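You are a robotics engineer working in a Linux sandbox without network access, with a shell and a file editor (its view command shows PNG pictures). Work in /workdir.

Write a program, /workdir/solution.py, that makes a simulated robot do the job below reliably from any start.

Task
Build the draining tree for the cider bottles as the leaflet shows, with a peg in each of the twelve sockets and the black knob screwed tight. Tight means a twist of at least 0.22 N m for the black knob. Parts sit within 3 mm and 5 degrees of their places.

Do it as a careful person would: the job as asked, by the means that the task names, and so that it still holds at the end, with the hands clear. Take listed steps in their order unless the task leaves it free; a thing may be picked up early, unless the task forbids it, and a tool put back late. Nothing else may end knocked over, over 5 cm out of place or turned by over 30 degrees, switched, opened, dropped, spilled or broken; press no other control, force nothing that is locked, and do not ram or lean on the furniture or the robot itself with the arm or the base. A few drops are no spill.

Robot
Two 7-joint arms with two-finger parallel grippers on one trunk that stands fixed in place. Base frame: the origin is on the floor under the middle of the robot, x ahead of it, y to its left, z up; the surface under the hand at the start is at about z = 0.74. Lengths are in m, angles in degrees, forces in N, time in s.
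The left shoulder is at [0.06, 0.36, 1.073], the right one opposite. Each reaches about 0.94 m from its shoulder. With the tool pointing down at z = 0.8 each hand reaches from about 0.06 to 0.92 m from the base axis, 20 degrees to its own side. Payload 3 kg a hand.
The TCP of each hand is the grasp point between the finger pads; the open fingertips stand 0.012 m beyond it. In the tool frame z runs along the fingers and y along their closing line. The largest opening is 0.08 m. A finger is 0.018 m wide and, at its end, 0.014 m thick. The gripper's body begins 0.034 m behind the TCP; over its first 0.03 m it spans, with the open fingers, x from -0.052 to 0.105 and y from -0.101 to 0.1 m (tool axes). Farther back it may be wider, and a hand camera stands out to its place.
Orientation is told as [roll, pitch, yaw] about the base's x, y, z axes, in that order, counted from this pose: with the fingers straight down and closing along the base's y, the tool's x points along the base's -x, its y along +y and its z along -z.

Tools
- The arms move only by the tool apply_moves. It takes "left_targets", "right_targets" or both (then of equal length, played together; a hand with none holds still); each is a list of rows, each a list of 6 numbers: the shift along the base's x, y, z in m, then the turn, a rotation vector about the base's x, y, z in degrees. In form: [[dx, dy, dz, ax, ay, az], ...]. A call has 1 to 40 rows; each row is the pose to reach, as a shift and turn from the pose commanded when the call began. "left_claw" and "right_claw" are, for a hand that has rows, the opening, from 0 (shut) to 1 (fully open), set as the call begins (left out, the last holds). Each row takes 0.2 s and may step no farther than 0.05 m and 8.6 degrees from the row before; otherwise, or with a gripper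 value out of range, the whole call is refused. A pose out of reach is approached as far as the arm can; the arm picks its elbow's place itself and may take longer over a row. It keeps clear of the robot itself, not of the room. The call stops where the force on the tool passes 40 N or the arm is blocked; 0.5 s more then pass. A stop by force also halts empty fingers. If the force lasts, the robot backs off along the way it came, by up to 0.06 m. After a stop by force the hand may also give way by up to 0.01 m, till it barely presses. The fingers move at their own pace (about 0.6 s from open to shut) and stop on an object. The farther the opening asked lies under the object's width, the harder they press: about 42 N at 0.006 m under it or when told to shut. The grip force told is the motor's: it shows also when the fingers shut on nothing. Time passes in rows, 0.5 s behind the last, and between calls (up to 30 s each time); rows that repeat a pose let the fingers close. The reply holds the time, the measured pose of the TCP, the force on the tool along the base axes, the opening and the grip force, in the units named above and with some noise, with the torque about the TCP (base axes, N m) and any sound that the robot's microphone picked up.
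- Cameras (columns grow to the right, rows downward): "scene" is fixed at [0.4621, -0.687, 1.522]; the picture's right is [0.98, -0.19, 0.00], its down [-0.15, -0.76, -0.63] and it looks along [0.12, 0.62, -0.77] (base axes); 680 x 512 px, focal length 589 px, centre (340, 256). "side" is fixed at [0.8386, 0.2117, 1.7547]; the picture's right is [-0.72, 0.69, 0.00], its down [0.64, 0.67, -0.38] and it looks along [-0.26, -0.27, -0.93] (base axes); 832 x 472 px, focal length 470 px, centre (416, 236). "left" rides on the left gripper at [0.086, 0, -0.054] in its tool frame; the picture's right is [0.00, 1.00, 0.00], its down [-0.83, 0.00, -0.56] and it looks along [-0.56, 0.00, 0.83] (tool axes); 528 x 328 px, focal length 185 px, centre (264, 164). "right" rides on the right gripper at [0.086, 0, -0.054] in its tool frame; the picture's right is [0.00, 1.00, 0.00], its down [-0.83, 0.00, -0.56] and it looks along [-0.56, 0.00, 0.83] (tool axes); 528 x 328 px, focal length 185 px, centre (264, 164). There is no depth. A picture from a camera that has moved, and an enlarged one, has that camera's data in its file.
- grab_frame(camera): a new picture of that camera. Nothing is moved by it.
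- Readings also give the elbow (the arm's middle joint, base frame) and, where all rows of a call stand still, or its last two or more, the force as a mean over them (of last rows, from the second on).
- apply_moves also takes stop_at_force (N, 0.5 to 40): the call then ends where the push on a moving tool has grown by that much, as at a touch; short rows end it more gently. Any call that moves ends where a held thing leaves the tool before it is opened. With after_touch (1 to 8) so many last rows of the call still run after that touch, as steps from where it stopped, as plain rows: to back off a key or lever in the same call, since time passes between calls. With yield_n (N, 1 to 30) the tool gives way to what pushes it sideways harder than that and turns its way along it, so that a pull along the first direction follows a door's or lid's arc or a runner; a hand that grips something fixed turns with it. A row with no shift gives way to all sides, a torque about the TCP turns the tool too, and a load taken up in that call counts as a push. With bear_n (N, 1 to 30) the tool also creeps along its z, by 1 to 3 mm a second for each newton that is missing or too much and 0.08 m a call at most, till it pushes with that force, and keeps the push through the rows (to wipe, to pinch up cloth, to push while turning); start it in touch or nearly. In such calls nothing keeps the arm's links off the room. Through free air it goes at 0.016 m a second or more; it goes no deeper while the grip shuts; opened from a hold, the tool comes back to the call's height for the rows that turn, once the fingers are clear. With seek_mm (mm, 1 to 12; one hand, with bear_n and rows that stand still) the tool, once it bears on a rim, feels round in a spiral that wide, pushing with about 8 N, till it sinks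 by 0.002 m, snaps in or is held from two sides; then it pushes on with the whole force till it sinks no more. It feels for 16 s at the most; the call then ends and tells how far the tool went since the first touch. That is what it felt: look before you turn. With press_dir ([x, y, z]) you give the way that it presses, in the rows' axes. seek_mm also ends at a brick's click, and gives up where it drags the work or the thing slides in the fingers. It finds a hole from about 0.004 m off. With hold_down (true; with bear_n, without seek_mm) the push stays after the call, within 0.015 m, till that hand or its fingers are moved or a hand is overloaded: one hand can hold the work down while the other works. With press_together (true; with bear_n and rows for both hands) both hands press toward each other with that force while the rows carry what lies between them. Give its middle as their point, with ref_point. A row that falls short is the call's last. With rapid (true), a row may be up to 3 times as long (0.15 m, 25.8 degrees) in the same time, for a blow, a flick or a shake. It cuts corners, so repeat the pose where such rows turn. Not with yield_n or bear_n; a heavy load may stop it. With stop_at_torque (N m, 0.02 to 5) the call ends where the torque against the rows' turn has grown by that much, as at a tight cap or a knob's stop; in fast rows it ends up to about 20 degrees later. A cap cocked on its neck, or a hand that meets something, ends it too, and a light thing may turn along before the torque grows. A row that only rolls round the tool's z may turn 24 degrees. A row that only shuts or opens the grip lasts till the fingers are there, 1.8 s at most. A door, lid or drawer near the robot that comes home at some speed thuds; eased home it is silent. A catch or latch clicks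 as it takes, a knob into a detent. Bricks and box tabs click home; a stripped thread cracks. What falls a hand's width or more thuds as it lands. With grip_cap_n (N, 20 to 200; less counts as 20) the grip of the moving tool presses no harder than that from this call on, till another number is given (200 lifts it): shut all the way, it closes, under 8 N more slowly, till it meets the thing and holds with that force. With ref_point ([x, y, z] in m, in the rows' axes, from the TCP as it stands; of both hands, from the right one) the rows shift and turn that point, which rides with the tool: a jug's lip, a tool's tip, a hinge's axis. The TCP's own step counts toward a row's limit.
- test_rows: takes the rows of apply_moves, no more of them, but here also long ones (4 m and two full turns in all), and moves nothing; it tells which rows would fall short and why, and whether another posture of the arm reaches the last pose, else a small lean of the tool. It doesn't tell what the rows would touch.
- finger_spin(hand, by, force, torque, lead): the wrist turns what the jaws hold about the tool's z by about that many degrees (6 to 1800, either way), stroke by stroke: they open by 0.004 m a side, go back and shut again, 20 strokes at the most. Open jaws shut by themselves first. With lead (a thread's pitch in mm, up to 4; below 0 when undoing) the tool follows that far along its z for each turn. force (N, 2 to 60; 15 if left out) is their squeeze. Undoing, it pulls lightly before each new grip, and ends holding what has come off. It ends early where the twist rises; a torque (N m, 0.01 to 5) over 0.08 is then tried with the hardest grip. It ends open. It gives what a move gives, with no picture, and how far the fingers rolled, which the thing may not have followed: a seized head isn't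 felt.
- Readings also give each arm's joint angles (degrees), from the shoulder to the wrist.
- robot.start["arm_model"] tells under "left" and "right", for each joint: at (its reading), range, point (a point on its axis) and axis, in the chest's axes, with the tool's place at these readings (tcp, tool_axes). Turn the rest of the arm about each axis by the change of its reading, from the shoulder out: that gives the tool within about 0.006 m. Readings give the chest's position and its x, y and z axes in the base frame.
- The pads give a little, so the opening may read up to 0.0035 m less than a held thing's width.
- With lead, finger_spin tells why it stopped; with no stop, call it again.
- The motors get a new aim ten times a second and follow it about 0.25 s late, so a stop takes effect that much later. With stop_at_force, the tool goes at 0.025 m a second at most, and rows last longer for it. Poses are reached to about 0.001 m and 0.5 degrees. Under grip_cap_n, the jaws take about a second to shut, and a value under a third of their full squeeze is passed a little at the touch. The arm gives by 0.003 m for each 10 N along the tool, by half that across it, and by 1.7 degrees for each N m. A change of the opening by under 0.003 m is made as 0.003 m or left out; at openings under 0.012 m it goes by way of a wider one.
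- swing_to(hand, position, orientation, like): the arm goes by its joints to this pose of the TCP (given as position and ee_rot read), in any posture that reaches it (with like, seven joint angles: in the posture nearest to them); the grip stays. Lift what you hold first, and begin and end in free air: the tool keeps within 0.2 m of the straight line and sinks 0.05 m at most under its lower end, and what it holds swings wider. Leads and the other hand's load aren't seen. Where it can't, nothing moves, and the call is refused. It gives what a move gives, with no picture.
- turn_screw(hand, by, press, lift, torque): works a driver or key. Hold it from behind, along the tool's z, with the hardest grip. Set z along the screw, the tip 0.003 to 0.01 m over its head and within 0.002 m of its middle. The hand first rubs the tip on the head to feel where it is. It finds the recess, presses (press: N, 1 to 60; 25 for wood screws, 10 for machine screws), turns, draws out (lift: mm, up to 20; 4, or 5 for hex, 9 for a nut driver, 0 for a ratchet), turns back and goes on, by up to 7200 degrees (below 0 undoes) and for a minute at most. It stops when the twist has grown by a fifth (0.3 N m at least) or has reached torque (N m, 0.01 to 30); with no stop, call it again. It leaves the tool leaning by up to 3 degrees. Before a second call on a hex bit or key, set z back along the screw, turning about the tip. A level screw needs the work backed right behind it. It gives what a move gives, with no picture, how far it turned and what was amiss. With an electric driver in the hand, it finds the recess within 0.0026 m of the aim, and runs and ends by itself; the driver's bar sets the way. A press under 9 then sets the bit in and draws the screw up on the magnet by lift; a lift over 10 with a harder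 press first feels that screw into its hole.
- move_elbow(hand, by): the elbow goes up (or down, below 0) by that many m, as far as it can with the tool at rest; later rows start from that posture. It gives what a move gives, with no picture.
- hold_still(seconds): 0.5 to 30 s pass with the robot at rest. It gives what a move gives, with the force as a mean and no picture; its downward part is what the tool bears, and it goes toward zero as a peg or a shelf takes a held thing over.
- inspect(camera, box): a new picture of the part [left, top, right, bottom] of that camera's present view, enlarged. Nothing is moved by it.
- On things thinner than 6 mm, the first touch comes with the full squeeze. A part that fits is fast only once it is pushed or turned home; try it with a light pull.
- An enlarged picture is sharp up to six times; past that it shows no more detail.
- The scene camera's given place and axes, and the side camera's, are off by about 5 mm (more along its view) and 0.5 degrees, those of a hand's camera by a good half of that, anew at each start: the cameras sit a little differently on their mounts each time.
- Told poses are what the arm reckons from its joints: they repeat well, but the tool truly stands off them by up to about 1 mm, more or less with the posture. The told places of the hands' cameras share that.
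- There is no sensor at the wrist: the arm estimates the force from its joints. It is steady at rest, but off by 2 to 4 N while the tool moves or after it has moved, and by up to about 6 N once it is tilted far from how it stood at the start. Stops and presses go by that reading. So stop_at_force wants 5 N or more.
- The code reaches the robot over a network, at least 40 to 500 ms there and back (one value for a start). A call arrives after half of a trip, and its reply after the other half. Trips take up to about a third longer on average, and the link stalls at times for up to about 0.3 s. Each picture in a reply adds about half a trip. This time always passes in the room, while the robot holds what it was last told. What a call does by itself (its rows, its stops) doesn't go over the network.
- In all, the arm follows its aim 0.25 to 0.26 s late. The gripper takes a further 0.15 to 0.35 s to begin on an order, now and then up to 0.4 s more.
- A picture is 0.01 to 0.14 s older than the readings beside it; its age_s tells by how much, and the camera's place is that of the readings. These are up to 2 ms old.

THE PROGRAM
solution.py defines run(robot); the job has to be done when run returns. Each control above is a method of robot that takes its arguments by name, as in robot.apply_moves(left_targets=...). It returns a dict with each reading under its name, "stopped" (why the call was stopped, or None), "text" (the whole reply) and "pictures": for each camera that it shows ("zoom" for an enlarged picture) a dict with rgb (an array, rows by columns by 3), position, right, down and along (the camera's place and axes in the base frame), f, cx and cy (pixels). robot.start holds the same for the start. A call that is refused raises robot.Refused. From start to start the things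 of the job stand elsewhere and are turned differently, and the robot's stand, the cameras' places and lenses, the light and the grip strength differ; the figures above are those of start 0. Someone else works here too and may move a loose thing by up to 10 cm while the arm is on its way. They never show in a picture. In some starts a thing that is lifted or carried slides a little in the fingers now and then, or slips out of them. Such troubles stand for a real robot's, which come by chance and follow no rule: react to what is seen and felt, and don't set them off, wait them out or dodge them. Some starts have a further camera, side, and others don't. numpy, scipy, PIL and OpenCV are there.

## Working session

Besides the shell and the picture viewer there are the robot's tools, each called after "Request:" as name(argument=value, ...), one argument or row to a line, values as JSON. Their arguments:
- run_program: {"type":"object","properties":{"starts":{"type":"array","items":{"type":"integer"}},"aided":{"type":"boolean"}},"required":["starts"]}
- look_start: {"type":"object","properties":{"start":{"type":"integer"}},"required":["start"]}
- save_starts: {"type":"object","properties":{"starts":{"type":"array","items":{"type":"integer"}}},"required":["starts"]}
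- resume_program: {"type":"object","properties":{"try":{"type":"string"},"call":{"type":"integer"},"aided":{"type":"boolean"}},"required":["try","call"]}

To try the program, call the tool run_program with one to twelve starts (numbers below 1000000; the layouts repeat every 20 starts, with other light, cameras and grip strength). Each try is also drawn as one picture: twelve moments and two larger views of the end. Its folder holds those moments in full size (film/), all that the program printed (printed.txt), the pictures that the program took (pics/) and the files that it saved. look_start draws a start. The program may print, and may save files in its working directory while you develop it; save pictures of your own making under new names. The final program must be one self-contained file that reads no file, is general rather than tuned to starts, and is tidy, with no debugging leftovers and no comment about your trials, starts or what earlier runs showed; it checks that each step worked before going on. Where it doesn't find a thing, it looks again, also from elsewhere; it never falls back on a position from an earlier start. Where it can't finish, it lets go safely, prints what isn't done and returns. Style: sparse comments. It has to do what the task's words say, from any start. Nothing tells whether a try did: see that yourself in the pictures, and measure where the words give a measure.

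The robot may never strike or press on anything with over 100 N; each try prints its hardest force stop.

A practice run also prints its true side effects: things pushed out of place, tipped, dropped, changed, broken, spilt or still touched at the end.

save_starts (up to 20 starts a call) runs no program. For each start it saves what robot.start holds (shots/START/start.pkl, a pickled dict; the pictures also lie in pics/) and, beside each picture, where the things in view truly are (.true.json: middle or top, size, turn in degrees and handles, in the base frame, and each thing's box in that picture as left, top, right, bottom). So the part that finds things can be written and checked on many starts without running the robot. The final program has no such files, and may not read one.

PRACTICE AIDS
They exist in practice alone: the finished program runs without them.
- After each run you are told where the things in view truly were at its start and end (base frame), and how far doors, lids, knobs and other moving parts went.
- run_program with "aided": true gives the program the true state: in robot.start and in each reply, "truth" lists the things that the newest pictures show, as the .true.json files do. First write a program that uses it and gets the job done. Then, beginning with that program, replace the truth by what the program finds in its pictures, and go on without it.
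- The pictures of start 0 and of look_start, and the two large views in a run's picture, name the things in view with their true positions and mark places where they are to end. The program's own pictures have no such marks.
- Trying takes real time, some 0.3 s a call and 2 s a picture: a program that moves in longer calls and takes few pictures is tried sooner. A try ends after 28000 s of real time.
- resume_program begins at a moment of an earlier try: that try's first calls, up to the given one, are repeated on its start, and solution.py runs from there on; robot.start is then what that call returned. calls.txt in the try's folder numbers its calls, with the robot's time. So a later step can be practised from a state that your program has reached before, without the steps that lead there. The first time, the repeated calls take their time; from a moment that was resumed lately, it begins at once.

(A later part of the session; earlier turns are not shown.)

```bash
cd /workdir && cat src/m_hand.py src/n_scene.py
```

```text
# ---------------------------------------------------------------- one hand

class Trouble(Exception):
    """A step went otherwise than planned."""


class Hand:
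    def __init__(self, robot, name, reading):
        self.robot, self.name, self.reading = robot, name, reading
        self.chain = Chain(robot.start, name)
        self.side = 1 if name == "left" else -1
        self.lens = robot.start["pictures"][name]
        self.mount, self.gain = MOUNT, 1.0
        self.held = self.hold = self.taken_at = None
        self.rest = self.posture_for(pose([0.4, 0.36 * self.side, 1.2], DOWNWARD))
        self.parking = self.posture_for(pose([0.27, 0.62 * self.side, 1.16], tool(30 * self.side, 0)))

    @property
    def T(self):
        return read_pose(self.reading, self.name)

    @property
    def q(self):
        return np.array(self.reading[self.name + "_joint angles"], float)

    @property
    def gap(self):
        return self.reading[self.name + "_finger_gap"]

    @property
    def parked(self):
        return np.abs(self.q - self.parking).max() < 20

    def posture_for(self, T):
        q, reached = self.chain.solve(T[None], [[0, 15, 0, 100, 0, 70, 0]], 40, ease=0.3)
        return q[0] if reached[0] else None

    def call(self, control, **arguments):
        reply = getattr(self.robot, control)(**arguments)
        self.reading.update(reply)
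        part = self.held
        if part:
            part.T = self.T @ self.hold
            if self.gap < SHUT or "left the tool" in (reply["stopped"] or ""):
                self.release()
                part.lost = True
                raise Trouble(f"the {part.kind} has slipped out of the fingers")
        return reply

    def follow(self, poses, force=None):
        """Leads the tool through the poses; with a force, only till it touches something."""
        T = self.T
        rows = [[*(P[:3, 3] - T[:3, 3]).tolist(), *rotvec(P[:3, :3] @ T[:3, :3].T).tolist()] for P in poses]
        guard = {"stop_at_force": force} if force else {}
        stopped = self.call("apply_moves", **{self.name + "_targets": rows}, **guard)["stopped"]
        if not force if stopped else norm((self.T - poses[-1])[:3, 3]) > 0.01:
            raise Trouble("the hand didn't get where it was sent")

    def move(self, goal):
        self.follow(straight(self.T, goal, 0.025))

    def slide(self, goal, axis, force=None):
        """Steps onto the line through goal along axis, then goes down that line."""
        height = (self.T[:3, 3] - goal[:3, 3]) @ axis
        onto = pose(axis * height) @ goal
        self.follow(straight(self.T, onto, 0.01) + straight(onto, goal, 0.012), force)

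    def open(self, gap):
        self.call("apply_moves", **{self.name + "_targets": [[0] * 6], self.name + "_claw": min(gap / 0.08, 1)})

    def take(self, part, grip):
        self.open(0)
        if not (SHUT if grip.T is None else grip.width - 0.005) < self.gap < grip.width + 0.004:
            self.open(opening(part, grip.width))
            part.lost = True
            raise Trouble(f"the fingers didn't shut on the {part.kind}")
        hold = inv(self.T) @ part.T
        flat = grip.T is not None or abs(self.gap - GRASPS[part.kind].width) < 0.004
        self.held, self.hold, self.taken_at = part, squared(hold) if flat else hold, part.T
        part.base, part.askew = None, True

    def release(self):
        self.held = None
        self.open(self.gap + CLEARANCE)

    def swing(self, goal):
        """Goes to a posture along the straight line of the joints, in as many legs as keep the tool to that line."""
        line = joint_line(self.q, goal)
        poses, first = self.chain.forward(line)[0], 0
        while first < len(line) - 1:
            last = next(k for k in range(len(line) - 1, first, -1) if nearly_straight(poses[first:k + 1, :3, 3]))
            self.leg(line[last], poses[first:last + 1])
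            first = last

    def leg(self, goal, poses):
        angles = Rotation.from_matrix(poses[-1, :3, :3] @ DOWNWARD).as_euler("xyz", degrees=True)
        try:
            self.call("swing_to", hand=self.name, position=poses[-1, :3, 3].tolist(),
                      orientation=angles.tolist(), like=goal.tolist())
        except self.robot.Refused:
            rows = [P for a, b in zip([self.T, *poses[1:]], poses[1:]) for P in straight(a, b, 0.04)]
            for k in range(0, len(rows), 8):
                self.follow(rows[k:k + 8])
        if np.abs(self.T - poses[-1]).max() > 0.03:
            raise Trouble("the arm didn't get where it was sent")

    def camera(self):
        return self.T @ self.mount

    def picture(self, points=None, margin=0.01):
        """The whole view, or the part of it round the points."""
        if points is None:
            return self.call("grab_frame", camera=self.name)["pictures"][self.name]
        view = View(self.lens, self.camera())
        pixels = view.project(points)
        border = view.f * margin / norm(points - view.eye).min()
        low, high = pixels.min(0) - border, pixels.max(0) + border
        half = np.minimum(max(((high - low) / view.size).max(), 1 / 6), 1) * view.size / 2
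        centre = np.clip((low + high) / 2, half, view.size - half)
        return self.enlarge(centre - half, centre + half)

    def enlarge(self, low, high):
        box = np.round([*low, *high]).astype(int).tolist()
        return self.call("inspect", camera=self.name, box=box)["pictures"]["zoom"]

    def panorama(self):
        """The whole view at twice the detail, joined from its four quarters."""
        whole = self.picture()
        rgb = cv2.resize(np.asarray(whole["rgb"], np.float32), None, fx=2, fy=2)
        h, w = whole["rgb"].shape[:2]
        for i, j in np.ndindex(2, 2):
            tile = self.enlarge((i * w / 2, j * h / 2), ((i + 1) * w / 2, (j + 1) * h / 2))["rgb"]
            quarter = rgb[j * h:(j + 1) * h, i * w:(i + 1) * w]
            quarter[:] = cv2.resize(tile, (w, h)) * quarter.mean((0, 1)) / tile.mean((0, 1))
        return {"rgb": rgb, **{key: 2 * whole[key] for key in ("f", "cx", "cy")}}


def nearly_straight(path):
    bulge = norm(path - np.linspace(path[0], path[-1], len(path))).max()
    return bulge < 0.14 and path[:, 2].min() > min(path[0, 2], path[-1, 2]) - 0.035


def straight(a, b, step):
    shift, turn = b[:3, 3] - a[:3, 3], rotvec(b[:3, :3] @ a[:3, :3].T)
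    n = int(max(norm(shift) / step, norm(turn) / 6)) + 1
    return [pose(a[:3, 3] + shift * k / n, rot(turn * k / n) @ a[:3, :3]) for k in range(1, n + 1)]


# ---------------------------------------------------------------- what is where

COUNTS = {"dish": 1, "block": 2, "hub": 2, "spacer": 1, "washer": 1, "knob": 1}
FOOTPRINT = {"dish": 0.125, "block": 0.055, "hub": 0.04}
LYING_LEANS = {"hub": [65, 126], "knob": [70, 105]}


class Seat:
    """A place for a part: local is the place's pose on base; lean and roll tell how the part is to lie there.

    The part meets the rod or hole at entry above the place and is in when it is within play of it.
    Only turns about its axis by multiples of period are as good, or any if that is 0.
    """

    def __init__(self, base, local, entry=0.01, play=0.03, period=0, lean=0, roll=None):
        self.base, self.local, self.entry, self.play = base, local, entry, play
        self.period, self.lean, self.roll = period, lean, roll

    @property
    def T(self):
        return self.base.T @ self.local if self.base else self.local

    def tool_pose(self, kind, grip):
        """Where the tool is in the place, with the part in that grip. With no roll given, the fingers close level."""
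        roll = np.degrees(np.arctan2(grip[0, 1], grip[1, 1])) if self.roll is None else self.roll
        return lying(kind, self.lean, roll) @ grip if self.lean else grip


class Scene:
    def __init__(self):
        self.all, self.stack = [], []
        self.dish = self.rod = self.bounds = None
        self.rod_measured = False

    @property
    def things(self):
        """Those whose place is known."""
        return [t for t in self.all if not t.lost and not (t.base and t.base.lost)]

    @property
    def rod_top(self):
        return apply(self.dish.T, [0, 0, ROD_TOP])

    def add(self, kind):
        """A thing that is still to be found, with all that it carries."""
        thing = Thing(kind, pose([0.55, 0, TABLE]))
        thing.lost = True
        self.all.append(thing)
        if kind == "dish":
            self.dish, self.rod = thing, Thing("rod", thing.T, thing)
            self.all += [self.rod, Thing("boss", thing.T, thing)]
        elif kind == "block":
            self.all += [Thing("peg", thing.T @ hole, thing) for hole in HOLES]
        return thing

    def carried(self, thing):
        """The thing and all that it carries."""
        return [thing] + [c for t in self.all if t.base is thing for c in self.carried(t)]

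    def loose(self, kind):
        tree = self.carried(self.dish)
        return [t for t in self.all if t.kind == kind and t not in tree]

    def shift(self, thing, T):
        motion = T @ inv(thing.T)
        for t in self.carried(thing):
            t.T = motion @ t.T

    def cells(self, margin=0.0):
        low, high = self.bounds
        return ((FLOOR[..., :2] > low + margin) & (FLOOR[..., :2] < high - margin)).all(-1)

    def free_cells(self, ignored):
        cells = self.cells()
        for t in self.things:
            if t.kind in FOOTPRINT and t is not ignored:
                cells &= norm(FLOOR[..., :2] - t.T[:2, 3]) > FOOTPRINT[t.kind]
        return cells

    def empty_holes(self, peg):
        pegs = [t.points for t in self.things if t.kind == "peg" and t is not peg]
        seats = [Seat(t, hole, BLOCK[2] - hole[2, 3], 0.015) for t in self.things if t.kind == "block" for hole in HOLES]
        return [s for s in seats if all(norm(p[:, :2] - s.T[:2, 3]).min() > 0.013 for p in pegs)]

    def free_spots(self, part):
        cells = FLOOR[self.cells(0.09)]
        taken = np.vstack([t.points for t in self.things if t is not part]) * [1, 1, 0]
        cost = 10 * np.maximum(0.11 - cKDTree(taken).query(cells)[0], 0) + norm(cells - [0.52, 0, 0])
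        for _ in range(4):
            spot = cells[cost.argmin()]
            yield pose(spot + (TABLE + 0.003) * UP)
            cost[norm(cells - spot) < 0.13] = np.inf

    def stations(self, part, before=None):
        """Sets of seats on which the part can be put down to be taken anew: upright, lying, or as it lay before."""
        spots = list(self.free_spots(part))
        yield self.empty_holes(part) if part.kind == "peg" else [Seat(None, T) for T in spots]
        for lean in LYING_LEANS.get(part.kind, [90]) if part.askew else []:
            yield [Seat(None, T, lean=side * lean) for T in spots for side in (1, -1)]
        if before is not None:
            roll = np.degrees(np.arctan2(before[2, 1], -before[2, 0]))
            yield [Seat(None, rise(0.003) @ T, 0.03, 0.06, lean=lean_of(before), roll=roll) for T in spots]


# ---------------------------------------------------------------- both arms

class Arms:
    def __init__(self, robot, scene):
        reading = dict(robot.start)
        self.hands, self.scene = [Hand(robot, name, reading) for name in HANDS], scene
        self.aim = self.hands[0].chain, self.hands[0].q

    def other(self, hand):
        return self.hands[hand is self.hands[0]]

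    def room(self, hand):
        """The things and the parts of the robot that this hand has to keep clear of."""
        other = self.other(hand)
        robot = [(*h.chain.points[1] - depth * UP, 0.13 if h is other else 0.1) for h in self.hands for depth in (0.1, 0.2, 0.3)]
        robot.append((*other.chain.points[1], 0.175))
        if other.parked:
            joints = other.chain.forward(other.q[None])[1]
            grip = apply(other.T, [(0, y, z) for y in (-0.06, 0, 0.06) for z in (-0.05, -0.13)] + [(0.06, 0, -0.06)])
            robot += [(*p, 0.1) for p in (*link_balls(joints)[0], *np.linspace(joints[0, 1], joints[0, 3], 5), *grip)]
        return Room([t for t in self.scene.things if t is not hand.held], self.scene.bounds[1][0], robot)

    def go(self, hand, posture):
        """Takes the hand to a posture, clear of all things and with the other hand out of the way."""
        other = self.other(hand)
        if not other.parked:
            self.travel(other, other.parking)
        self.aim = hand.chain, posture
        self.travel(hand, posture)

    def shun(self):
        """Has the planning turn from the posture that a hand was last sent to."""
        chain, posture = self.aim
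        chain.shunned.append(posture)

    def travel(self, hand, posture):
        load = hand.held.balls_at(hand.hold)[::3] if hand.held else None
        way = route(hand.chain, self.room(hand), hand.q, posture, hand.gap, load, hand.rest)
        if way is None:
            raise Trouble("there is no free way for the arm")
        for stop in way:
            hand.swing(stop)
```

```bash
cd /workdir && cat src/o_eyes.py
```

```text
# ---------------------------------------------------------------- looking

LOOKOUTS = [(0.63, 0.26), (0.52, 0.12), (0.68, 0.42), (0.48, 0.4), (0.7, 0.15)]


def lookout(hand, x, y):
    return hand.posture_for(pose([x, y, 1.15], tool(0, -28)))


class Eyes:
    def __init__(self, arms, scene):
        self.arms, self.hands, self.scene = arms, arms.hands, scene

    def frame(self, hand, picture):
        return View(picture, hand.camera(), hand.gain, [Body(gripper(hand.gap), hand.T)] + self.scene.things)

    def view(self, hand, points=None, margin=0.01):
        return self.frame(hand, hand.picture(points, margin))

    def share_seen(self, view, thing):
        return view.without(*self.scene.carried(thing)).sees(thing.points).mean()

    def calibrate(self, hand):
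        """Finds the hand camera's colour cast and its true place on the gripper."""
        hand.gain = white_balance(self.view(hand))
        best = 0
        for gap in (0.08, 0.05, 0.025):
            hand.open(gap)
            picture = hand.picture(apply(hand.T, pads(hand.gap).edges[:, :2].reshape(-1, 3)))
            mount, share = mount_from_pads(picture, hand.gap, hand.gain)
            if share > best:
                best, hand.mount = share, mount
            if best > 0.7:
                break
        if best < 0.4:
            raise Trouble(f"the {hand.name} camera doesn't show the fingers clearly")

    def survey(self):
        scene, (x, y) = self.scene, LOOKOUTS[0]
        for hand in self.hands:
            hand.move(rise(max(SAFE_HEIGHT - hand.T[2, 3], 0)) @ hand.T)
        for hand in sorted(self.hands, key=lambda h: h.side * h.T[1, 3]):
            hand.swing(lookout(hand, x, y * hand.side))
        for hand in self.hands:
            self.calibrate(hand)
        views = {hand: self.view(hand) for hand in self.hands}
        scene.bounds = table_bounds(list(views.values()))
        leaflet, score = search_leaflet(list(views.values()), scene.bounds[1][0])
        if score > 0.3:
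            scene.all.append(Thing("leaflet", leaflet))
        for kind, count in COUNTS.items():
            for _ in range(count):
                for view in views.values():
                    view.blockers[1:] = scene.things
                self.spot(scene.add(kind), views)
        for thing in [t for t in scene.all if t.lost]:
            self.find(thing)

    def lookouts(self, near):
        """Takes a hand to one place over the table after another, beginning above near."""
        hands = sorted(self.hands, key=lambda h: (not h.held, -h.side * near[1]))
        places = [(hands[0], np.clip(near[0] + 0.08, 0.45, 0.7), np.clip(near[1], -0.45, 0.45))]
        for hand, x, y in places + [(hand, x, y * hand.side) for x, y in LOOKOUTS for hand in hands]:
            posture = lookout(hand, x, y)
            if posture is not None and not self.arms.other(hand).held:
                self.arms.go(hand, posture)
                yield hand

    def sight(self, centre, points, axis, distances, tilts):
        """Takes two close pictures of the points, from two sides of their axis."""
        poses = np.array([pose(centre, tool(a, t)) @ rise(-d) for a in TURNS for t in tilts for d in distances])
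        options = []
        for hand in self.hands:
            cost, postures = rate_strokes(hand.chain, hand.q, self.arms.room(hand), poses[:, None], hand.gap)
            cost += 0.5 * hand.parked + 4 * norm(poses[:, :3, 3] - centre)
            for k in np.flatnonzero(np.isfinite(cost)):
                others = [t for t in self.scene.things if t.kind != "dish" and norm(t.middle - centre) > 0.002]
                view = View(hand.lens, poses[k] @ hand.mount, blockers=[Body(gripper(hand.gap), poses[k])] + others)
                cost[k] += 5 * (1 - view.sees(points).mean())
            across = unit(np.cross((poses @ hand.mount)[:, :3, 3] - centre, axis))
            pairs = cost[:, None] + cost + 6 * np.abs(across @ across.T)
            options.append((pairs.min(), hand, postures[list(np.unravel_index(pairs.argmin(), pairs.shape))]))
        cost, hand, postures = min(options, key=lambda o: o[0])
        views = []
        for posture in postures if np.isfinite(cost) else ():
            self.arms.go(hand, posture)
            views.append(self.view(hand, points, 0.025))
        return views

    def sight_part(self, part):
        return self.sight(part.middle, part.points, part.T[:3, 2], (0.08, 0.13, 0.19, 0.27), (0, 25))

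    # ---- things that stand upright

    def settle(self, views, thing, shape=None):
        """Fits a thing near its known pose. Tells whether it is there."""
        views, shape = [view.without(*self.scene.carried(thing)) for view in views], shape or thing.shape
        yaws = {"hub": range(-12, 13, 2), "block": range(-4, 5, 2)}.get(thing.kind, [0])
        T, _ = sweep(views, shape, [thing.T @ spin(a) for a in yaws], grid(0.008, 0.0015))
        motion, share = fit(views, [(shape, T)], [0.003, 0.003, 1e-6, 0.2, 0.2, 5 if len(yaws) > 1 else 1e-6], T)
        if share > 0.45:
            self.scene.shift(thing, level(motion @ T, thing.T[2, 3]))
        return share > 0.45

    def spot(self, thing, views):
        """Searches the views, a dict by hand, for the thing and makes sure of it in a closer picture."""
        scene, before = self.scene, thing.T
        clear = {hand: view.without(*scene.carried(thing)) for hand, view in views.items()}
        cells = scene.free_cells(thing) & np.any([view.overlooks(FLOOR + TABLE * UP) for view in views.values()], 0)
        for score, T in search(list(clear.values()), thing.kind, cells)[:3]:
            if score < 0.15:
                break
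            scene.shift(thing, pose(T[:3, 3], before[:3, :3]) if thing is scene.dish else T)
            for hand in sorted(clear, key=lambda h: norm(clear[h].eye - T[:3, 3])):
                shown = self.share_seen(clear[hand], thing) > 0.4
                if shown and self.settle([self.view(hand, thing.points, 0.015)], thing):
                    if thing.kind == "block" and thing.T[:3, 0] @ before[:3, 0] < 0:
                        scene.shift(thing, thing.T @ spin(180))
                    thing.lost = False
                    scene.rod_measured &= thing is not scene.dish
                    return True
        scene.shift(thing, before)
        return False

    def find(self, thing):
        """Looks for the thing from one place after another."""
        if not any(self.spot(thing, {hand: self.view(hand)}) for hand in self.lookouts(thing.middle)):
            if thing.kind not in GRASPS:
                raise Trouble(f"the {thing.kind} is nowhere to be seen")
            thing.lost = True

    def notice_moves(self, hand):
        """Looks over the table for things that no longer stand where they did. Tells if there were any."""
        view, moved = self.view(hand), False
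        for thing in [t for t in self.scene.things if t.kind in COUNTS and not t.base and not t.askew]:
            clear, before = view.without(*self.scene.carried(thing)), thing.T
            if view.overlooks(thing.T[:3, 3]) and self.share_seen(view, thing) > 0.7:
                if sweep([clear], thing.shape, [thing.T], grid(0.006, 0.002), LOOKS[thing.kind].band)[1] < 0.25:
                    moved |= self.spot(thing, {hand: view}) and norm((thing.T - before)[:3, 3]) > 0.008
        return moved

    # ---- the rod

    def measure_rod(self, views, sigma, axes):
        """Fits the rod's top and tells whether it is there."""
        scene, top = self.scene, self.scene.rod_top
        motion, share = fit([view.without(scene.rod) for view in views], [(scene.rod.shape, scene.rod.T)],
                            sigma, pose(top, axes), (0.005, 0.003, 0.002, 0.001, 0.0006))
        if share > 0.4:
            scene.shift(scene.dish, pose((apply(motion, top) - top) * [1, 1, 0]) @ scene.dish.T)
        return share > 0.4

    def locate_rod(self):
        for _ in range(3):
            top = self.scene.rod_top
            views = self.sight(top, top + np.outer([0.002, -0.06], UP), UP, (0.035, 0.06), (0,))
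            if self.measure_rod(views, [0.003, 0.003, 0.001, 0.5, 0.5, 1e-6], np.eye(3)):
                self.scene.rod_measured = True
                return
            self.find(self.scene.dish)
        raise Trouble("the rod isn't seen clearly")

    def dish_stays(self, hand):
        """Whether the dish is where it was, as far as the hand's camera can tell."""
        dish, before = self.scene.dish, self.scene.dish.T
        view = self.view(hand, dish.points)
        if self.share_seen(view, dish) < 0.2:
            return True
        stays = self.settle([view], dish) and norm((dish.T - before)[:3, 3]) < 0.007
        self.scene.shift(dish, before)
        return stays

    # ---- before taking and before putting in

    def locate(self, hand, part):
        """Measures the place of the part under the hand. Tells whether it is there."""
        ground = part.base or part
        view = self.view(hand, np.vstack([part.points, ground.points]))
        if not part.askew:
            return self.settle([view], ground)
        T, share = fit_freely([view.without(part, *floors(self.scene.things))], part.shape, [part.T], CLOSELY)
        part.T = rest_on_floor(part.shape, T, self.scene.things)
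        return share > 0.4

    def measure_hold(self, view, hand):
        """Finds how the held part sits in the fingers now. Tells whether it is seen there."""
        def best(motions, handicap):
            fits = [(fit([view], [(part.shape, M @ part.T)], sigma, hand.T), M) for M in motions]
            return max(((share - handicap, motion @ M) for (motion, share), M in fits), key=lambda f: f[0])

        part, sigma = hand.held, [0.0015, 0.0004, 0.0015, 0.3, 1.5, 0.3]
        view = view.without(part)
        found = [best([np.eye(4)], 0), best(along(-part.T[:3, 2], np.arange(0.003, 0.026, 0.003)), 0.06)]
        if max(f[0] for f in found) < 0.5:
            found.append(best([hand.T @ pose([x, 0, z], rot([0, a, 0])) @ inv(hand.T) for a in (-16, -8, 0, 8, 16)
                               for x in np.arange(-0.008, 0.009, 0.004) for z in np.arange(0, 0.017, 0.004)], 0.15))
        share, motion = max(found, key=lambda f: f[0])
        if share > 0.25:
            part.T = motion @ part.T
            hand.hold = inv(hand.T) @ part.T
        return share > 0.25

    def check_approach(self, hand, seat):
        """Measures the held part and the seat before it, and raises Trouble if either isn't there."""
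        scene, part, base = self.scene, hand.held, seat.base
        target = scene.rod_top + np.outer([0, -0.07], UP) if base is scene.dish else (base or part).points
        view = self.view(hand, np.vstack([part.points, target]))
        if not self.measure_hold(view, hand) and base:
            raise Trouble(f"the {part.kind} isn't seen clearly in the fingers")
        if base is scene.dish:
            side = unit(hand.T[:3, 1] * [1, 1, 0])
            axes = np.column_stack([np.cross(side, UP), side, UP])
            there = self.measure_rod([view], [1e-6, 0.001, 0.001, 0.5, 0.5, 1e-6], axes) or self.dish_stays(hand)
        else:
            there = not base or self.share_seen(view, base) < 0.5 or self.settle([view], base)
        if not there:
            self.find(base if base.kind == "block" else scene.dish)
            raise Trouble(f"the {base.kind} isn't where it was")

    # ---- after putting in, and after a fall

    def seated(self, views, part, seat):
        """Whether the views show the part on the seat. If so, it is noted there."""
        part.T, part.base = seat.T, seat.base
        if not views:
            return False
        for hub in [t for t in self.scene.stack if t.kind == "hub"][-1:]:
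            if seat.base is hub:
                self.settle(views, hub)
            elif part.kind in ("spacer", "hub") and seat.base is self.scene.dish:
                self.settle(views, hub, with_pegs(hub, self.scene.carried(hub)[1:]))
        views, T = [view.without(part) for view in views], seat.T
        if part.kind == "hub":
            T, _ = sweep(views, part.shape, [T @ spin(a) for a in range(-30, 30, 3)], grid(0.002, 0.001))
        sag = 3 if part.kind == "peg" else 0.5
        motion, share = fit(views, [(part.shape, T)], [0.001, 0.001, 0.001, sag, sag, 3 * (part.kind == "hub") + 1e-6], T)
        if share > 0.45:
            part.askew = False
            part.T = seat.T @ spin(yaw_of(inv(seat.T) @ motion @ T))
        return share > 0.45

    def confirm(self, part, seat, hand=None):
        """Looks whether the part is on the seat: from where the hand is, then from nearby. If not, it is lost."""
        part.T, part.lost = seat.T, False
        there = hand and self.seated([self.view(hand, part.points, 0.02)], part, seat)
        if not (there or self.seated(self.sight_part(part), part, seat)):
            part.base, part.lost = None, True
        return not part.lost

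    def examine(self, part, T):
        """Looks closely at a pose that a fallen part may have. If the part is near it, it is noted there."""
        scene = self.scene
        part.T, part.lost = T, False
        views = [view.without(part) for view in self.sight_part(part)]
        part.lost = True
        near = norm(FLOOR[..., :2] - part.middle[:2]) < 0.04
        poses = [T for _, T in search_fallen(views, part.kind, near, scene.things)[:5]] if views else []
        if poses:
            views = [view.without(*floors(scene.things)) for view in views]
            T, share = fit_freely(views, part.shape, poses)
            if part.kind == "peg":
                T, share = fit_freely(views, part.shape, T @ along(UP, np.arange(-0.009, 0.0091, 0.003)))
            if share > 0.55:
                part.T, part.lost = rest_on_floor(part.shape, T, scene.things), False
                part.askew = lean_of(part.T) > 0.5 or abs(part.T[2, 3] - TABLE) > 0.001
        return not part.lost

    def hunt(self, part, near):
        """Searches the table for a fallen part, beginning near that point. Tells whether it was found."""
        scene, tried = self.scene, []
        least = 0.45 if part.kind == "peg" else 0.15
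        for hand in self.lookouts(near):
            view = self.frame(hand, hand.panorama())
            for block in [t for t in scene.things if t.kind == "block" and view.overlooks(t.middle)]:
                if self.share_seen(view, block) > 0.8:
                    self.settle([view], block)
            found = search_fallen([view], part.kind, scene.cells() & view.overlooks(FLOOR + TABLE * UP), scene.things)
            found = [(score, apply(T, part.shape.middle), T) for score, T in found if score > least]
            for _, middle, T in sorted(found, key=lambda f: 0.3 * norm(f[1] - near) - f[0])[:3]:
                if sum(norm(middle - p) < 0.02 for p in tried) < 2:
                    tried.append(middle)
                    if self.examine(part, T):
                        return True
        return False

    def recover(self, part, goal):
        """Looks for a lost part, first on the seats that it may have fallen onto, and at what it may have hit."""
        scene, last, part.base = self.scene, part.T, None
        for seat in [goal] + (scene.empty_holes(part) if part.kind == "peg" else []):
            offset = apply(inv(seat.T), last[:3, 3])
            if norm(offset[:2]) < 0.015 and offset[2] < seat.entry + 0.1 and self.confirm(part, seat):
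                return
        if not self.hunt(part, last[:3, 3]):
            part.T = last
            return
        for thing in [t for t in scene.things if t.kind in HEIGHTS and not (t is part or t.base or t.askew)]:
            if cKDTree(part.points).query(thing.points)[0].min() < 0.04:
                self.find(thing)
```

```bash
cd /workdir && cat src/p_job.py src/z_debug.py src/z_drop.txt
```

```text
# ---------------------------------------------------------------- the job

KNOB_TORQUE = 0.45
THREAD_START = 0.008
FEELING_ROUND = [r * np.array([np.cos(a), np.sin(a)]) for r, n in ((0, 1), (0.0013, 6), (0.0026, 8), (0.004, 10))
                 for a in np.arange(n) * 2 * np.pi / n]

Plan = namedtuple("Plan", "cost hand grip way posture")


class Job:
    def __init__(self, robot):
        self.scene = Scene()
        self.arms = Arms(robot, self.scene)
        self.eyes = Eyes(self.arms, self.scene)
        self.hands = self.arms.hands

    # ---- choosing a hand and a grip

    def rate_seat(self, hand, room, kind, seat, grip, width, turns):
        """Costs and postures for bringing a part to its seat, and how far above it the part is let go."""
        gap, grip = width + CLEARANCE, seat.tool_pose(kind, grip)
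        on_rod = seat.base is self.scene.dish
        last = lowest_on_rod(self.scene.rod, seat.T, grip, gap) if on_rod else 0.0
        cost, postures = rate_strokes(hand.chain, hand.q, room, place_strokes(seat.T, grip, turns, seat.entry, last), gap)
        if on_rod and kind == "knob" and lean_of(grip) < 168:
            cost[:] = np.inf
        return cost + 15 * last + 10 * (last > 0.075), postures, last

    def rate_takes(self, hand, room, ways, width):
        """Costs and postures for the ways to take a part."""
        strokes, first = np.array([way.stroke for way in ways]), ways[0].part
        cost, postures = rate_strokes(hand.chain, hand.q, room, strokes, opening(first, width))
        others = Room([t for t in self.scene.things if t is not first]) if first.askew else None
        for k in np.flatnonzero(np.isfinite(cost)):
            part, T, _, stroke = ways[k]
            cost[k] += 0.5 * part.tries - 0.1 * sum(t.base is part.base for t in self.scene.loose(part.kind))
            if part.askew:
                hold = inv(stroke[-1]) @ T
                load = part.balls_at(squared(hold) if part.kind == "peg" else hold)[::2]
                cost[k] += 1000 * max(-0.001 - others.load_space(stroke, load).min(), 0)
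                cost[k] += 1 - direction(stroke)[2] + 5 * (1 + stroke[0, 2, 2] + abs(stroke[0, 2, 1]))
        return cost, postures

    def plan(self, choices, seats):
        """The hand, grip and way that are best for picking up and then reaching one of the seats, or None."""
        best, rooms = Plan(np.inf, *[None] * 4), {hand: self.arms.room(hand) for hand in self.hands}
        for grip, ways in choices:
            for hand, room in rooms.items():
                if not ways or grip.cost >= best.cost:
                    continue
                cost, postures = self.rate_takes(hand, room, ways, grip.width)
                cost += grip.cost + 0.3 * hand.parked
                if seats and cost.min() < best.cost:
                    kind, period = ways[0].part.kind, seats[0].period or 15
                    place = np.min([self.rate_seat(hand, room, kind, s, grip.T, grip.width, TURNS)[0] for s in seats], 0)
                    cost += [place[np.abs(wrap(TURNS - way.turn, period)) < 7.6].min() for way in ways]
                k = cost.argmin()
                if cost[k] < best.cost:
                    best = Plan(cost[k], hand, grip, ways[k], postures[k])
        return best if best.hand else None

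    def options(self, parts, goal):
        """Choices of grips and the seats for them, the most wanted first: the goal, else a place for a better grip."""
        scene = self.scene
        fallen = sorted((p for p in parts if p.askew), key=lambda p: p.tries)
        groups = [[p] for p in fallen]
        groups.insert(sum(p.tries < 4 for p in fallen), [p for p in parts if not p.askew])
        for group in filter(None, groups):
            yield proper_choices(group, scene.rod_top), [goal]
            for part in [p for p in group if not p.base]:
                for seats in filter(None, scene.stations(part)):
                    yield proper_choices([part], scene.rod_top), seats
                yield pinch_choices(part, scene.rod_top, scene.things), []
                part.tries += 4

    # ---- picking up and putting in

    def pick(self, plan):
        """Takes the planned part. Returns False if it turns out to be elsewhere."""
        hand, (part, T, turn, stroke) = plan.hand, plan.way
        part.T = T if part.kind == "hub" else T @ spin(turn)
        part.tries += 1
        grip, axis = inv(part.T) @ stroke[-1], direction(stroke)
        self.arms.go(hand, plan.posture)
        hand.open(opening(part, plan.grip.width))
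        if self.eyes.notice_moves(hand):
            return False
        start = hand.T
        try:
            hand.move(pose(HOVER * axis) @ part.T @ grip)
            if self.eyes.locate(hand, part):
                goal = part.T @ grip
                hand.slide(pose(-0.003 * part.askew * axis) @ goal, axis, 10)
                if (hand.T - goal)[:3, 3] @ axis > 0.003:
                    part.lost = part.askew
                    raise Trouble(f"the fingers met something on their way to the {part.kind}")
                hand.take(part, plan.grip)
        finally:
            hand.move(pose((start - hand.T)[:3, 3] @ axis * axis) @ hand.T)
        if not hand.held and part.askew:
            part.lost = True
        elif not hand.held:
            self.eyes.find(part.base or part)
        return bool(hand.held)

    def bring(self, hand, seats):
        """Takes the held part before the best of the seats. Returns that, the tool's pose there and the last height."""
        part = hand.held
        for _ in range(3):
            hold, room, options = hand.hold, self.arms.room(hand), []
            for seat in seats:
                turns = np.arange(0, 360, seat.period or 15)
                cost, postures, last = self.rate_seat(hand, room, part.kind, seat, inv(hold), hand.gap, turns)
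                options.append((cost.min(), seat, turns[cost.argmin()], postures[cost.argmin()], last))
            cost, seat, turn, posture, last = min(options, key=lambda o: o[0], default=[np.inf] * 5)
            if not np.isfinite(cost):
                break
            self.arms.go(hand, posture)
            self.eyes.check_approach(hand, seat)
            slip = inv(hold) @ hand.hold
            if norm(slip[:3, 3]) < 0.004 and lean_of(slip) < 4:
                return seat, seat.T @ spin(turn) @ seat.tool_pose(part.kind, inv(hand.hold)), last
        raise Trouble(f"the {part.kind} can't be brought to its place in this grip")

    def feed(self, hand, goal, axis, overshoot, play):
        """Pushes gently along axis to goal, feeling round where the part catches on an edge. Returns what is left."""
        side = unit(np.cross(axis, np.cross(hand.T[:3, 1], axis)))
        sideways = np.array([side, np.cross(axis, side)])
        centre, deepest, tries = np.zeros(2), np.inf, 0
        while tries < len(FEELING_ROUND):
            offset = centre + FEELING_ROUND[tries]
            hand.slide(pose(offset @ sideways - overshoot * axis) @ goal, axis, 10)
            left = (hand.T[:3, 3] - goal[:3, 3]) @ axis
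            if left < play:
                return left
            if left < deepest - 0.004:
                centre, deepest, tries = offset, left, 0
            tries += 1
            hand.move(pose(0.003 * axis) @ hand.T)
        raise Trouble(f"the {hand.held.kind} doesn't go in")

    def tighten(self, hand, seat):
        """Screws the knob down, with the tool on the rod's axis."""
        offset = inv(seat.T) @ hand.T
        if norm(offset[:2, 3]) > 0.0015 or lean_of(offset) < 178:
            hand.release()
            hand.move(pose(seat.T[:3, 3] + (THREAD_START + GRASPS["knob"].height) * UP, tool(yaw_of(hand.T) + 180, 0)))
        for _ in range(6):
            reply = hand.call("finger_spin", hand=hand.name, by=1800, force=15, torque=KNOB_TORQUE, lead=1.25)
            if "torque" in (reply["stopped"] or ""):
                return
        raise Trouble("the knob doesn't come tight")

    def place(self, hand, seats):
        """Puts the held part on one of the seats and makes sure that it is there."""
        part = hand.held
        seat, home, last = self.bring(hand, seats)
        axis, screwed = seat.T[:3, 2], part.kind == "knob" and seat.base is self.scene.dish
        try:
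            hand.move(pose((seat.entry + 0.012) * axis) @ home)
            hand.slide(pose((seat.entry + 0.004) * axis) @ home, axis)
            goal = pose((THREAD_START if screwed else last) * axis) @ home
            if self.feed(hand, goal, axis, 0.011 if screwed or last < 0.001 else 0, seat.play) < -0.009 and seat.base:
                raise Trouble(f"the {part.kind} has missed its place")
            part.lost = True
            if screwed:
                hand.held = None
                self.tighten(hand, seat)
            hand.release()
        finally:
            hand.move(pose((seat.entry + LEAD) * axis) @ home)
        if not seat.lean:
            self.eyes.confirm(part, seat if seat.base else Seat(None, level(part.T, TABLE), 0, 0), hand)

    def set_down(self, hand):
        """Frees the hand, putting what it holds somewhere on the table."""
        for seats in self.scene.stations(hand.held, hand.taken_at):
            try:
                return self.place(hand, seats)
            except Trouble:
                if not hand.held:
                    return

    def advance(self, kind, goal):
        """Does the next thing that is needed to get a part onto the goal."""
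        scene = self.scene
        for hand in self.hands:
            if hand.held:
                self.set_down(hand)
        if goal.base is scene.dish and not scene.rod_measured:
            self.eyes.locate_rod()
        parts = [p for p in scene.loose(kind) if not p.lost]
        for part in scene.loose(kind):
            if part.lost and (part.tries < 4 or not parts):
                self.eyes.recover(part, goal)
                part.tries += 4 * part.lost
                return
        for choices, seats in self.options(parts, goal):
            plan = self.plan(choices, seats)
            if plan:
                return self.pick(plan) and seats and self.place(plan.hand, seats)
        raise Trouble(f"no hand can take a {kind}")

    def install(self, kind, goal, slack=180):
        """Keeps at it till a part sits on the goal, turned to within slack, and returns that part."""
        wanted = self.scene.loose(kind)
        for hand in self.hands:
            hand.chain.shunned.clear()
        for _ in range(20):
            try:
                self.advance(kind, goal)
            except Trouble as trouble:
                print(f"{trouble}; trying again")
                self.scene.rod_measured = False
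                self.arms.shun()
            for part in [p for p in wanted if p.base is goal.base]:
                if abs(wrap(yaw_of(inv(goal.T) @ part.T), 60)) < slack:
                    return part
                part.base, part.askew = None, True
            if min(part.tries for part in wanted) >= 24:
                break
        raise Trouble(f"no {kind} could be put in")

    # ---- the leaflet's steps

    def thread(self, kind, yaw=0, slack=180):
        height = BOSS_TOP + sum(HEIGHTS[t.kind] for t in self.scene.stack)
        entry = ROD_TOP - height
        seat = Seat(self.scene.dish, rise(height) @ spin(yaw), entry, 0.018 if entry > 0.05 else 0.003, 60 * (kind == "hub"))
        self.scene.stack.append(self.install(kind, seat, slack))

    def lower_hub(self):
        """No socket is to point straight away from the robot, where the arms reach least."""
        self.thread("hub", 30 - yaw_of(self.scene.dish.T), 12)

    def upper_hub(self):
        """Its sockets go between those of the lower hub."""
        self.thread("hub", yaw_of(inv(self.scene.dish.T) @ self.scene.stack[0].T) + 30, 3)

    def add_pegs(self):
        hub = [t for t in self.scene.stack if t.kind == "hub"][-1]
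        for socket in sorted(SOCKETS, key=lambda S: -(hub.T @ S)[0, 3]):
            self.install("peg", Seat(hub, socket @ rise(-SOCKET_DEPTH), SOCKET_DEPTH, 0.018))

    def withdraw(self):
        for hand in self.hands:
            if hand.held:
                self.set_down(hand)
        for hand in sorted(self.hands, key=lambda h: h.parked):
            if self.scene.things and not hand.parked:
                self.arms.travel(hand, hand.parking)


def run(robot):
    job = Job(robot)
    steps = [("finding the parts", job.eyes.survey),
             ("the lower hub", job.lower_hub),
             ("the lower pegs", job.add_pegs),
             ("the spacer", lambda: job.thread("spacer")),
             ("the upper hub", job.upper_hub),
             ("the washer", lambda: job.thread("washer")),
             ("the knob", lambda: job.thread("knob")),
             ("the upper pegs", job.add_pegs)]
    try:
        while steps:
            steps[0][1]()
            steps.pop(0)
    except (Trouble, robot.Refused) as trouble:
        print(f"Stopped: {trouble}. Not done: {', '.join(name for name, _ in steps)}.")
    try:
        job.withdraw()
    except (Trouble, robot.Refused) as trouble:
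        print(f"The hands couldn't be taken clear: {trouble}.")


# ---- debugging layer (not part of the final program)
import time as _time, pickle as _pickle, sys as _sys, traceback as _tb
np.set_printoptions(precision=1, suppress=True, linewidth=200)
_LOG = open('log.txt', 'w', buffering=1); _JOB = [None]; _N = [0]; _T0 = _time.time(); _CALLS = [0]; _FITS = []
def _rd(): return _JOB[0].hands[0].reading
def _log(*a): print(f"[{_rd()['time_s']:.0f}|{_CALLS[0]}]" if _JOB[0] else '', *a, file=_LOG)
def _truth(T, shape):
    tr = _rd().get('truth') or []
    if len(shape.edges) or not tr: return ''
    c = apply(T, [0, 0, 0.033] if len(shape.cylinders) > 8 else shape.middle if shape is not SHAPES['dish'] and shape is not SHAPES['rod'] else [0, 0, 0.116])
    t = min(tr, key=lambda t: norm(c - t['centre']))
    return f" truth{(c - t['centre']) * 1000}" + (f" dyaw {wrap(yaw_of(T) - t['yaw'], 60):.1f}" if 'hub' in t['name'] else '') if norm(c - t['centre']) < 0.02 else ''
def _dump(views, shape, T0, T, share, who, sigma=None, frame=None):
    _N[0] += 1; name = next((n for n, s in SHAPES.items() if s is shape), 'pads' if len(shape.edges) else 'hub+'); D = inv(T0) @ T
    _log(f"  fit#{_N[0]} {who} {name} share {share:.2f} d{D[:3, 3] * 1000} r{rotvec(D[:3, :3])} at{T[:3, 3] * 1000} L{lean_of(T):.0f}" + _truth(T, shape))
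    if not views: return
    _pickle.dump(([dict(rgb=cv2.imencode('.jpg', np.clip(v.rgb, 0, 255).astype(np.uint8), [1, 97])[1], f=v.f, cx=v.centre[0], cy=v.centre[1], camera=v.camera, blockers=[(getattr(b, 'kind', None) or b.shape.boxes[0][0][1] * 2, b.T) for b in v.blockers]) for v in views], name, [T0], sigma, frame, (), T @ inv(T0), share, who), open(f'fit{_N[0]:03d}.pkl', 'wb'))
    ims = []
    for v in views:
        im = np.clip(v.rgb, 0, 255)[:, :, ::-1].astype(np.uint8).copy()
        for u in v.project(apply(T, v.outline(shape, T)[0])): im[int(u[1]), int(u[0])] = (0, 255, 0)
        cv2.putText(im, f"{_N[0]} {who} {share:.2f}", (3, 14), 0, 0.5, (0, 255, 255), 1); ims.append(cv2.resize(im, (528, 328), interpolation=cv2.INTER_AREA))
    cv2.imwrite(f'fit{_N[0]:03d}.jpg', np.hstack(ims))
_fit = fit
def fit(views, parts, sigma, frame, *a, **k):
    M, share = _fit(views, parts, sigma, frame, *a, **k); f = _sys._getframe(1)
    while f.f_code.co_name.startswith('<'): f = f.f_back
    if f.f_code.co_name == 'best': _FITS.append((share, M @ parts[0][1]))
    elif f.f_code.co_name != 'fit_freely': _dump(views, parts[0][0], parts[0][1], M @ parts[0][1], share, f.f_code.co_name, sigma, frame)
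    return M, share
_ff = fit_freely
def fit_freely(views, shape, poses, *a):
    T, share = _ff(views, shape, poses, *a); _dump(views, shape, poses[len(poses) // 2 if len(poses) == 7 else 0], T, share, _sys._getframe(1).f_code.co_name); return T, share
_sf = search_fallen
def search_fallen(views, kind, allowed, things):
    t = _time.process_time(); found = _sf(views, kind, allowed, things)
    _log(f"  search {kind} {len(views)} cpu {_time.process_time() - t:.1f}", ' '.join(f"{s:.2f}{(apply(T, SHAPES[kind].middle) * 1000).round().astype(int)}L{lean_of(T):.0f}" for s, T in found[:4]))
    if len(views) == 1 and found: _dump(views, SHAPES[kind], found[0][1], found[0][1], found[0][0], 'panorama')
    return found
_mh = Eyes.measure_hold
def _jmh(self, view, hand):
    H = hand.hold; T0 = hand.held.T; _FITS.clear(); r = _mh(self, view, hand); D = hand.hold @ inv(H)
    share = min(_FITS, key=lambda f: np.abs(f[1] - hand.held.T).max())[0]
    _dump([view.without(hand.held)], hand.held.shape, T0, hand.held.T, share, 'measure_hold', None, hand.T)
    if norm(D[:3, 3]) > 0.0025 or norm(rotvec(D[:3, :3])) > 1.5: _log(f"SLID {hand.held.kind} {D[:3, 3] * 1000} {rotvec(D[:3, :3])} n{len(_FITS)}", ' '.join(f'{f[0]:.2f}' for f in _FITS[:9]))
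    return r
Eyes.measure_hold = _jmh
class _Robot:
    def __init__(self, robot): self._r = robot; self.start = robot.start; self.Refused = robot.Refused
    def __getattr__(self, control):
        def call(**k):
            name = k.get('hand') or k.get('camera') or ('left' if 'left_targets' in k else 'right')
            try: r = getattr(self._r, control)(**k); _CALLS[0] += 1
            except self.Refused as e: _log('  REFUSED', control, str(e)[:300], 'q', np.array(_rd()[name + '_joint angles']), 'to', np.array(k.get('like', 0))); raise
            extra = [l[:110] for l in r['text'].split('\n') if l.startswith(('heard', 'fingers rolled', 'strokes'))]
            if r['stopped'] or extra: _log(f"  {name} {control} {(r['stopped'] or '')[:75]} {extra or ''} p{np.array(r[name + '_position']) * 1000} gap {r[name + '_finger_gap']}")
            if control == 'swing_to' and not r['stopped'] and np.abs(np.array(r[name + '_joint angles']) - k['like']).max() > 20: _log('  posture off', np.array(r[name + '_joint angles']), np.array(k['like']))
            if k.get(name + '_claw') == 0: _log(f"  grip gap {r[name + '_finger_gap']}")
            return r
        return call
def _wrap(cls, name, show=lambda a, r: ''):
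    f = getattr(cls, name)
    def g(self, *a, **k):
        t = _time.process_time()
        try: r = f(self, *a, **k)
        except Trouble as e:
            if not hasattr(e, 'told'): _log(f"{name}: TROUBLE {e}"); e.told = 1
            raise
        s = show(a, r)
        if s is not None: _log(f"{name} {s} cpu {_time.process_time() - t:.1f}")
        return r
    setattr(cls, name, g)
_sn = lambda S: (S[0].base.kind if S[0].base else f'table{S[0].lean}') if S else '-'
def _ps(a, p):
    if not p: return f'NONE to {_sn(a[1])}'
    G = inv(p.way.T) @ p.way.stroke[-1]; part = p.way.part
    return f"{'ASKEW ' * bool(part.askew)}{part.kind} to {_sn(a[1])} {p.hand.name} cost {p.cost:.2f} tilt {180 - lean_of(G):.0f} lean {180 - lean_of(p.way.stroke[-1]):.0f} h {G[2, 3] * 1000:.0f} w {p.grip.width * 1000:.0f} at{part.T[:3, 3] * 1000} q{p.posture.round()}"
_wrap(Job, 'plan', _ps)
_wrap(Job, 'feed', lambda a, r: f"left {(a[0].T - a[1])[:3, 3] @ a[2] * 1000:.1f} F{a[0].reading[a[0].name + '_ft_force']}")
_wrap(Job, 'bring', lambda a, r: f"last {r[2] * 1000:.0f} q{a[0].q.round()} gap {a[0].gap}")
_wrap(Job, 'pick', lambda a, r: None if r else 'again')
_wrap(Job, 'set_down'); _wrap(Job, 'advance', lambda a, r: None); _wrap(Job, 'install', lambda a, r: None)
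_wrap(Job, 'thread', lambda a, r: a[0] + ' ' + ' '.join(f"{yaw_of(t.T):.1f}" + _truth(t.T, t.shape) for t in _JOB[0].scene.stack if t.kind == 'hub'))
_wrap(Eyes, 'find', lambda a, r: a[0].kind)
_wrap(Eyes, 'recover', lambda a, r: f"{a[0].kind} {'LOST' if a[0].lost else 'found'} L{lean_of(a[0].T):.0f} at{a[0].middle * 1000}" + _truth(a[0].T, a[0].shape))
_wrap(Eyes, 'notice_moves', lambda a, r: 'MOVED' if r else None)
_wrap(Eyes, 'survey', lambda a, r: f"{_JOB[0].scene.bounds} " + ' '.join(f"{t.kind}{t.T[:2, 3] * 1000}" for t in _JOB[0].scene.things if t.kind != 'peg'))
_init = Job.__init__
def _jinit(self, robot): _init(self, robot); _JOB[0] = self
Job.__init__ = _jinit
_opt = Job.options
def _jopt(self, parts, goal):
    fallen = [p for p in parts if p.askew]
    if fallen:
        A = self.scene.all; _pickle.dump(dict(all=[(t.kind, t.T, A.index(t.base) if t.base else None, t.askew, t.lost) for t in A], part=A.index(fallen[0]), bounds=self.scene.bounds, q=[h.q for h in self.hands],
            seat=(A.index(goal.base), goal.local, goal.entry, goal.play, goal.period)), open(f'plan{_CALLS[0]}.pkl', 'wb'))
    return _opt(self, parts, goal)
Job.options = _jopt
_run = run
def run(robot):
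    try: _run(_Robot(robot))
    except Exception: _log('CRASH', ' < '.join(f'{f.name}:{f.lineno}' for f in _tb.extract_tb(_sys.exc_info()[2])[::-1] if f.name != 'g'), repr(_sys.exc_info()[1])); print('CRASH')
    finally: _log(f"real {_time.time() - _T0:.0f} cpu {_time.process_time():.0f}")
_route = route
def route(chain, room, start, goal, gap, load, rest):
    t = _time.process_time(); way = _route(chain, room, start, goal, gap, load, rest)
    if way is None or _time.process_time() - t > 3:
        _log(f"  route {None if way is None else len(way)} cpu {_time.process_time() - t:.1f}")
        _pickle.dump((chain.__dict__, room.balls, room.far_edge, start, goal, gap, load, rest), open(f'route{_CALLS[0]}.pkl', 'wb'))
    return way


# ---- injected drops (practice only)
_DROP = dict(armed=None, count=0, carry=None, rng=None)
_P = dict(hub=0.4, spacer=0.5, washer=0.4, knob=0.6, peg=0.2)
_swing = Hand.swing
def _dswing(self, goal):
    D = _DROP
    if D['rng'] is None: D['rng'] = np.random.default_rng(int(abs(self.robot.start['left_position'][0] * 1e4) + self.lens['rgb'].sum()) + _SEED)
    part, rng = self.held, D['rng']
    if part and not hasattr(part, 'rolled'):
        part.rolled = 1; D['armed'] = part if rng.random() < _P[part.kind] and D['count'] < _MAX else None
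    line = joint_line(self.q, goal); P = self.chain.forward(line)[0]
    if part and D['armed'] is part and (norm((P[-1] - P[0])[:3, 3]) > 0.12 or rng.random() < 0.4):
        D['armed'] = None; D['count'] += 1
        k = int(rng.uniform(0, 0.9) * len(line))
        if k > 1: _swing(self, line[k])
        rest = self.chain.forward(np.linspace(line[k], goal, 200))[0]; T = self.T; rows = []; last = T
        for Q in rest:
            if norm((Q - last)[:3, 3]) > 0.04 or norm(rotvec(Q[:3, :3] @ last[:3, :3].T)) > 7 or Q is rest[-1]:
                rows.append([*(Q[:3, 3] - T[:3, 3]).tolist(), *rotvec(Q[:3, :3] @ T[:3, :3].T).tolist()]); last = Q
        self.robot.apply_moves(**{self.name + '_targets': rows[:4] or [[0] * 6], self.name + '_claw': (min(self.gap + 0.03, 0.08)) / 0.08})
        _log(f"DROP {part.kind} at {T[:3, 3] * 1000} lean {lean_of(T @ self.hold):.0f}")
        self.call('apply_moves', **{self.name + '_targets': [[0] * 6], self.name + '_claw': 0.001})
    return _swing(self, goal)
Hand.swing = _dswing
```

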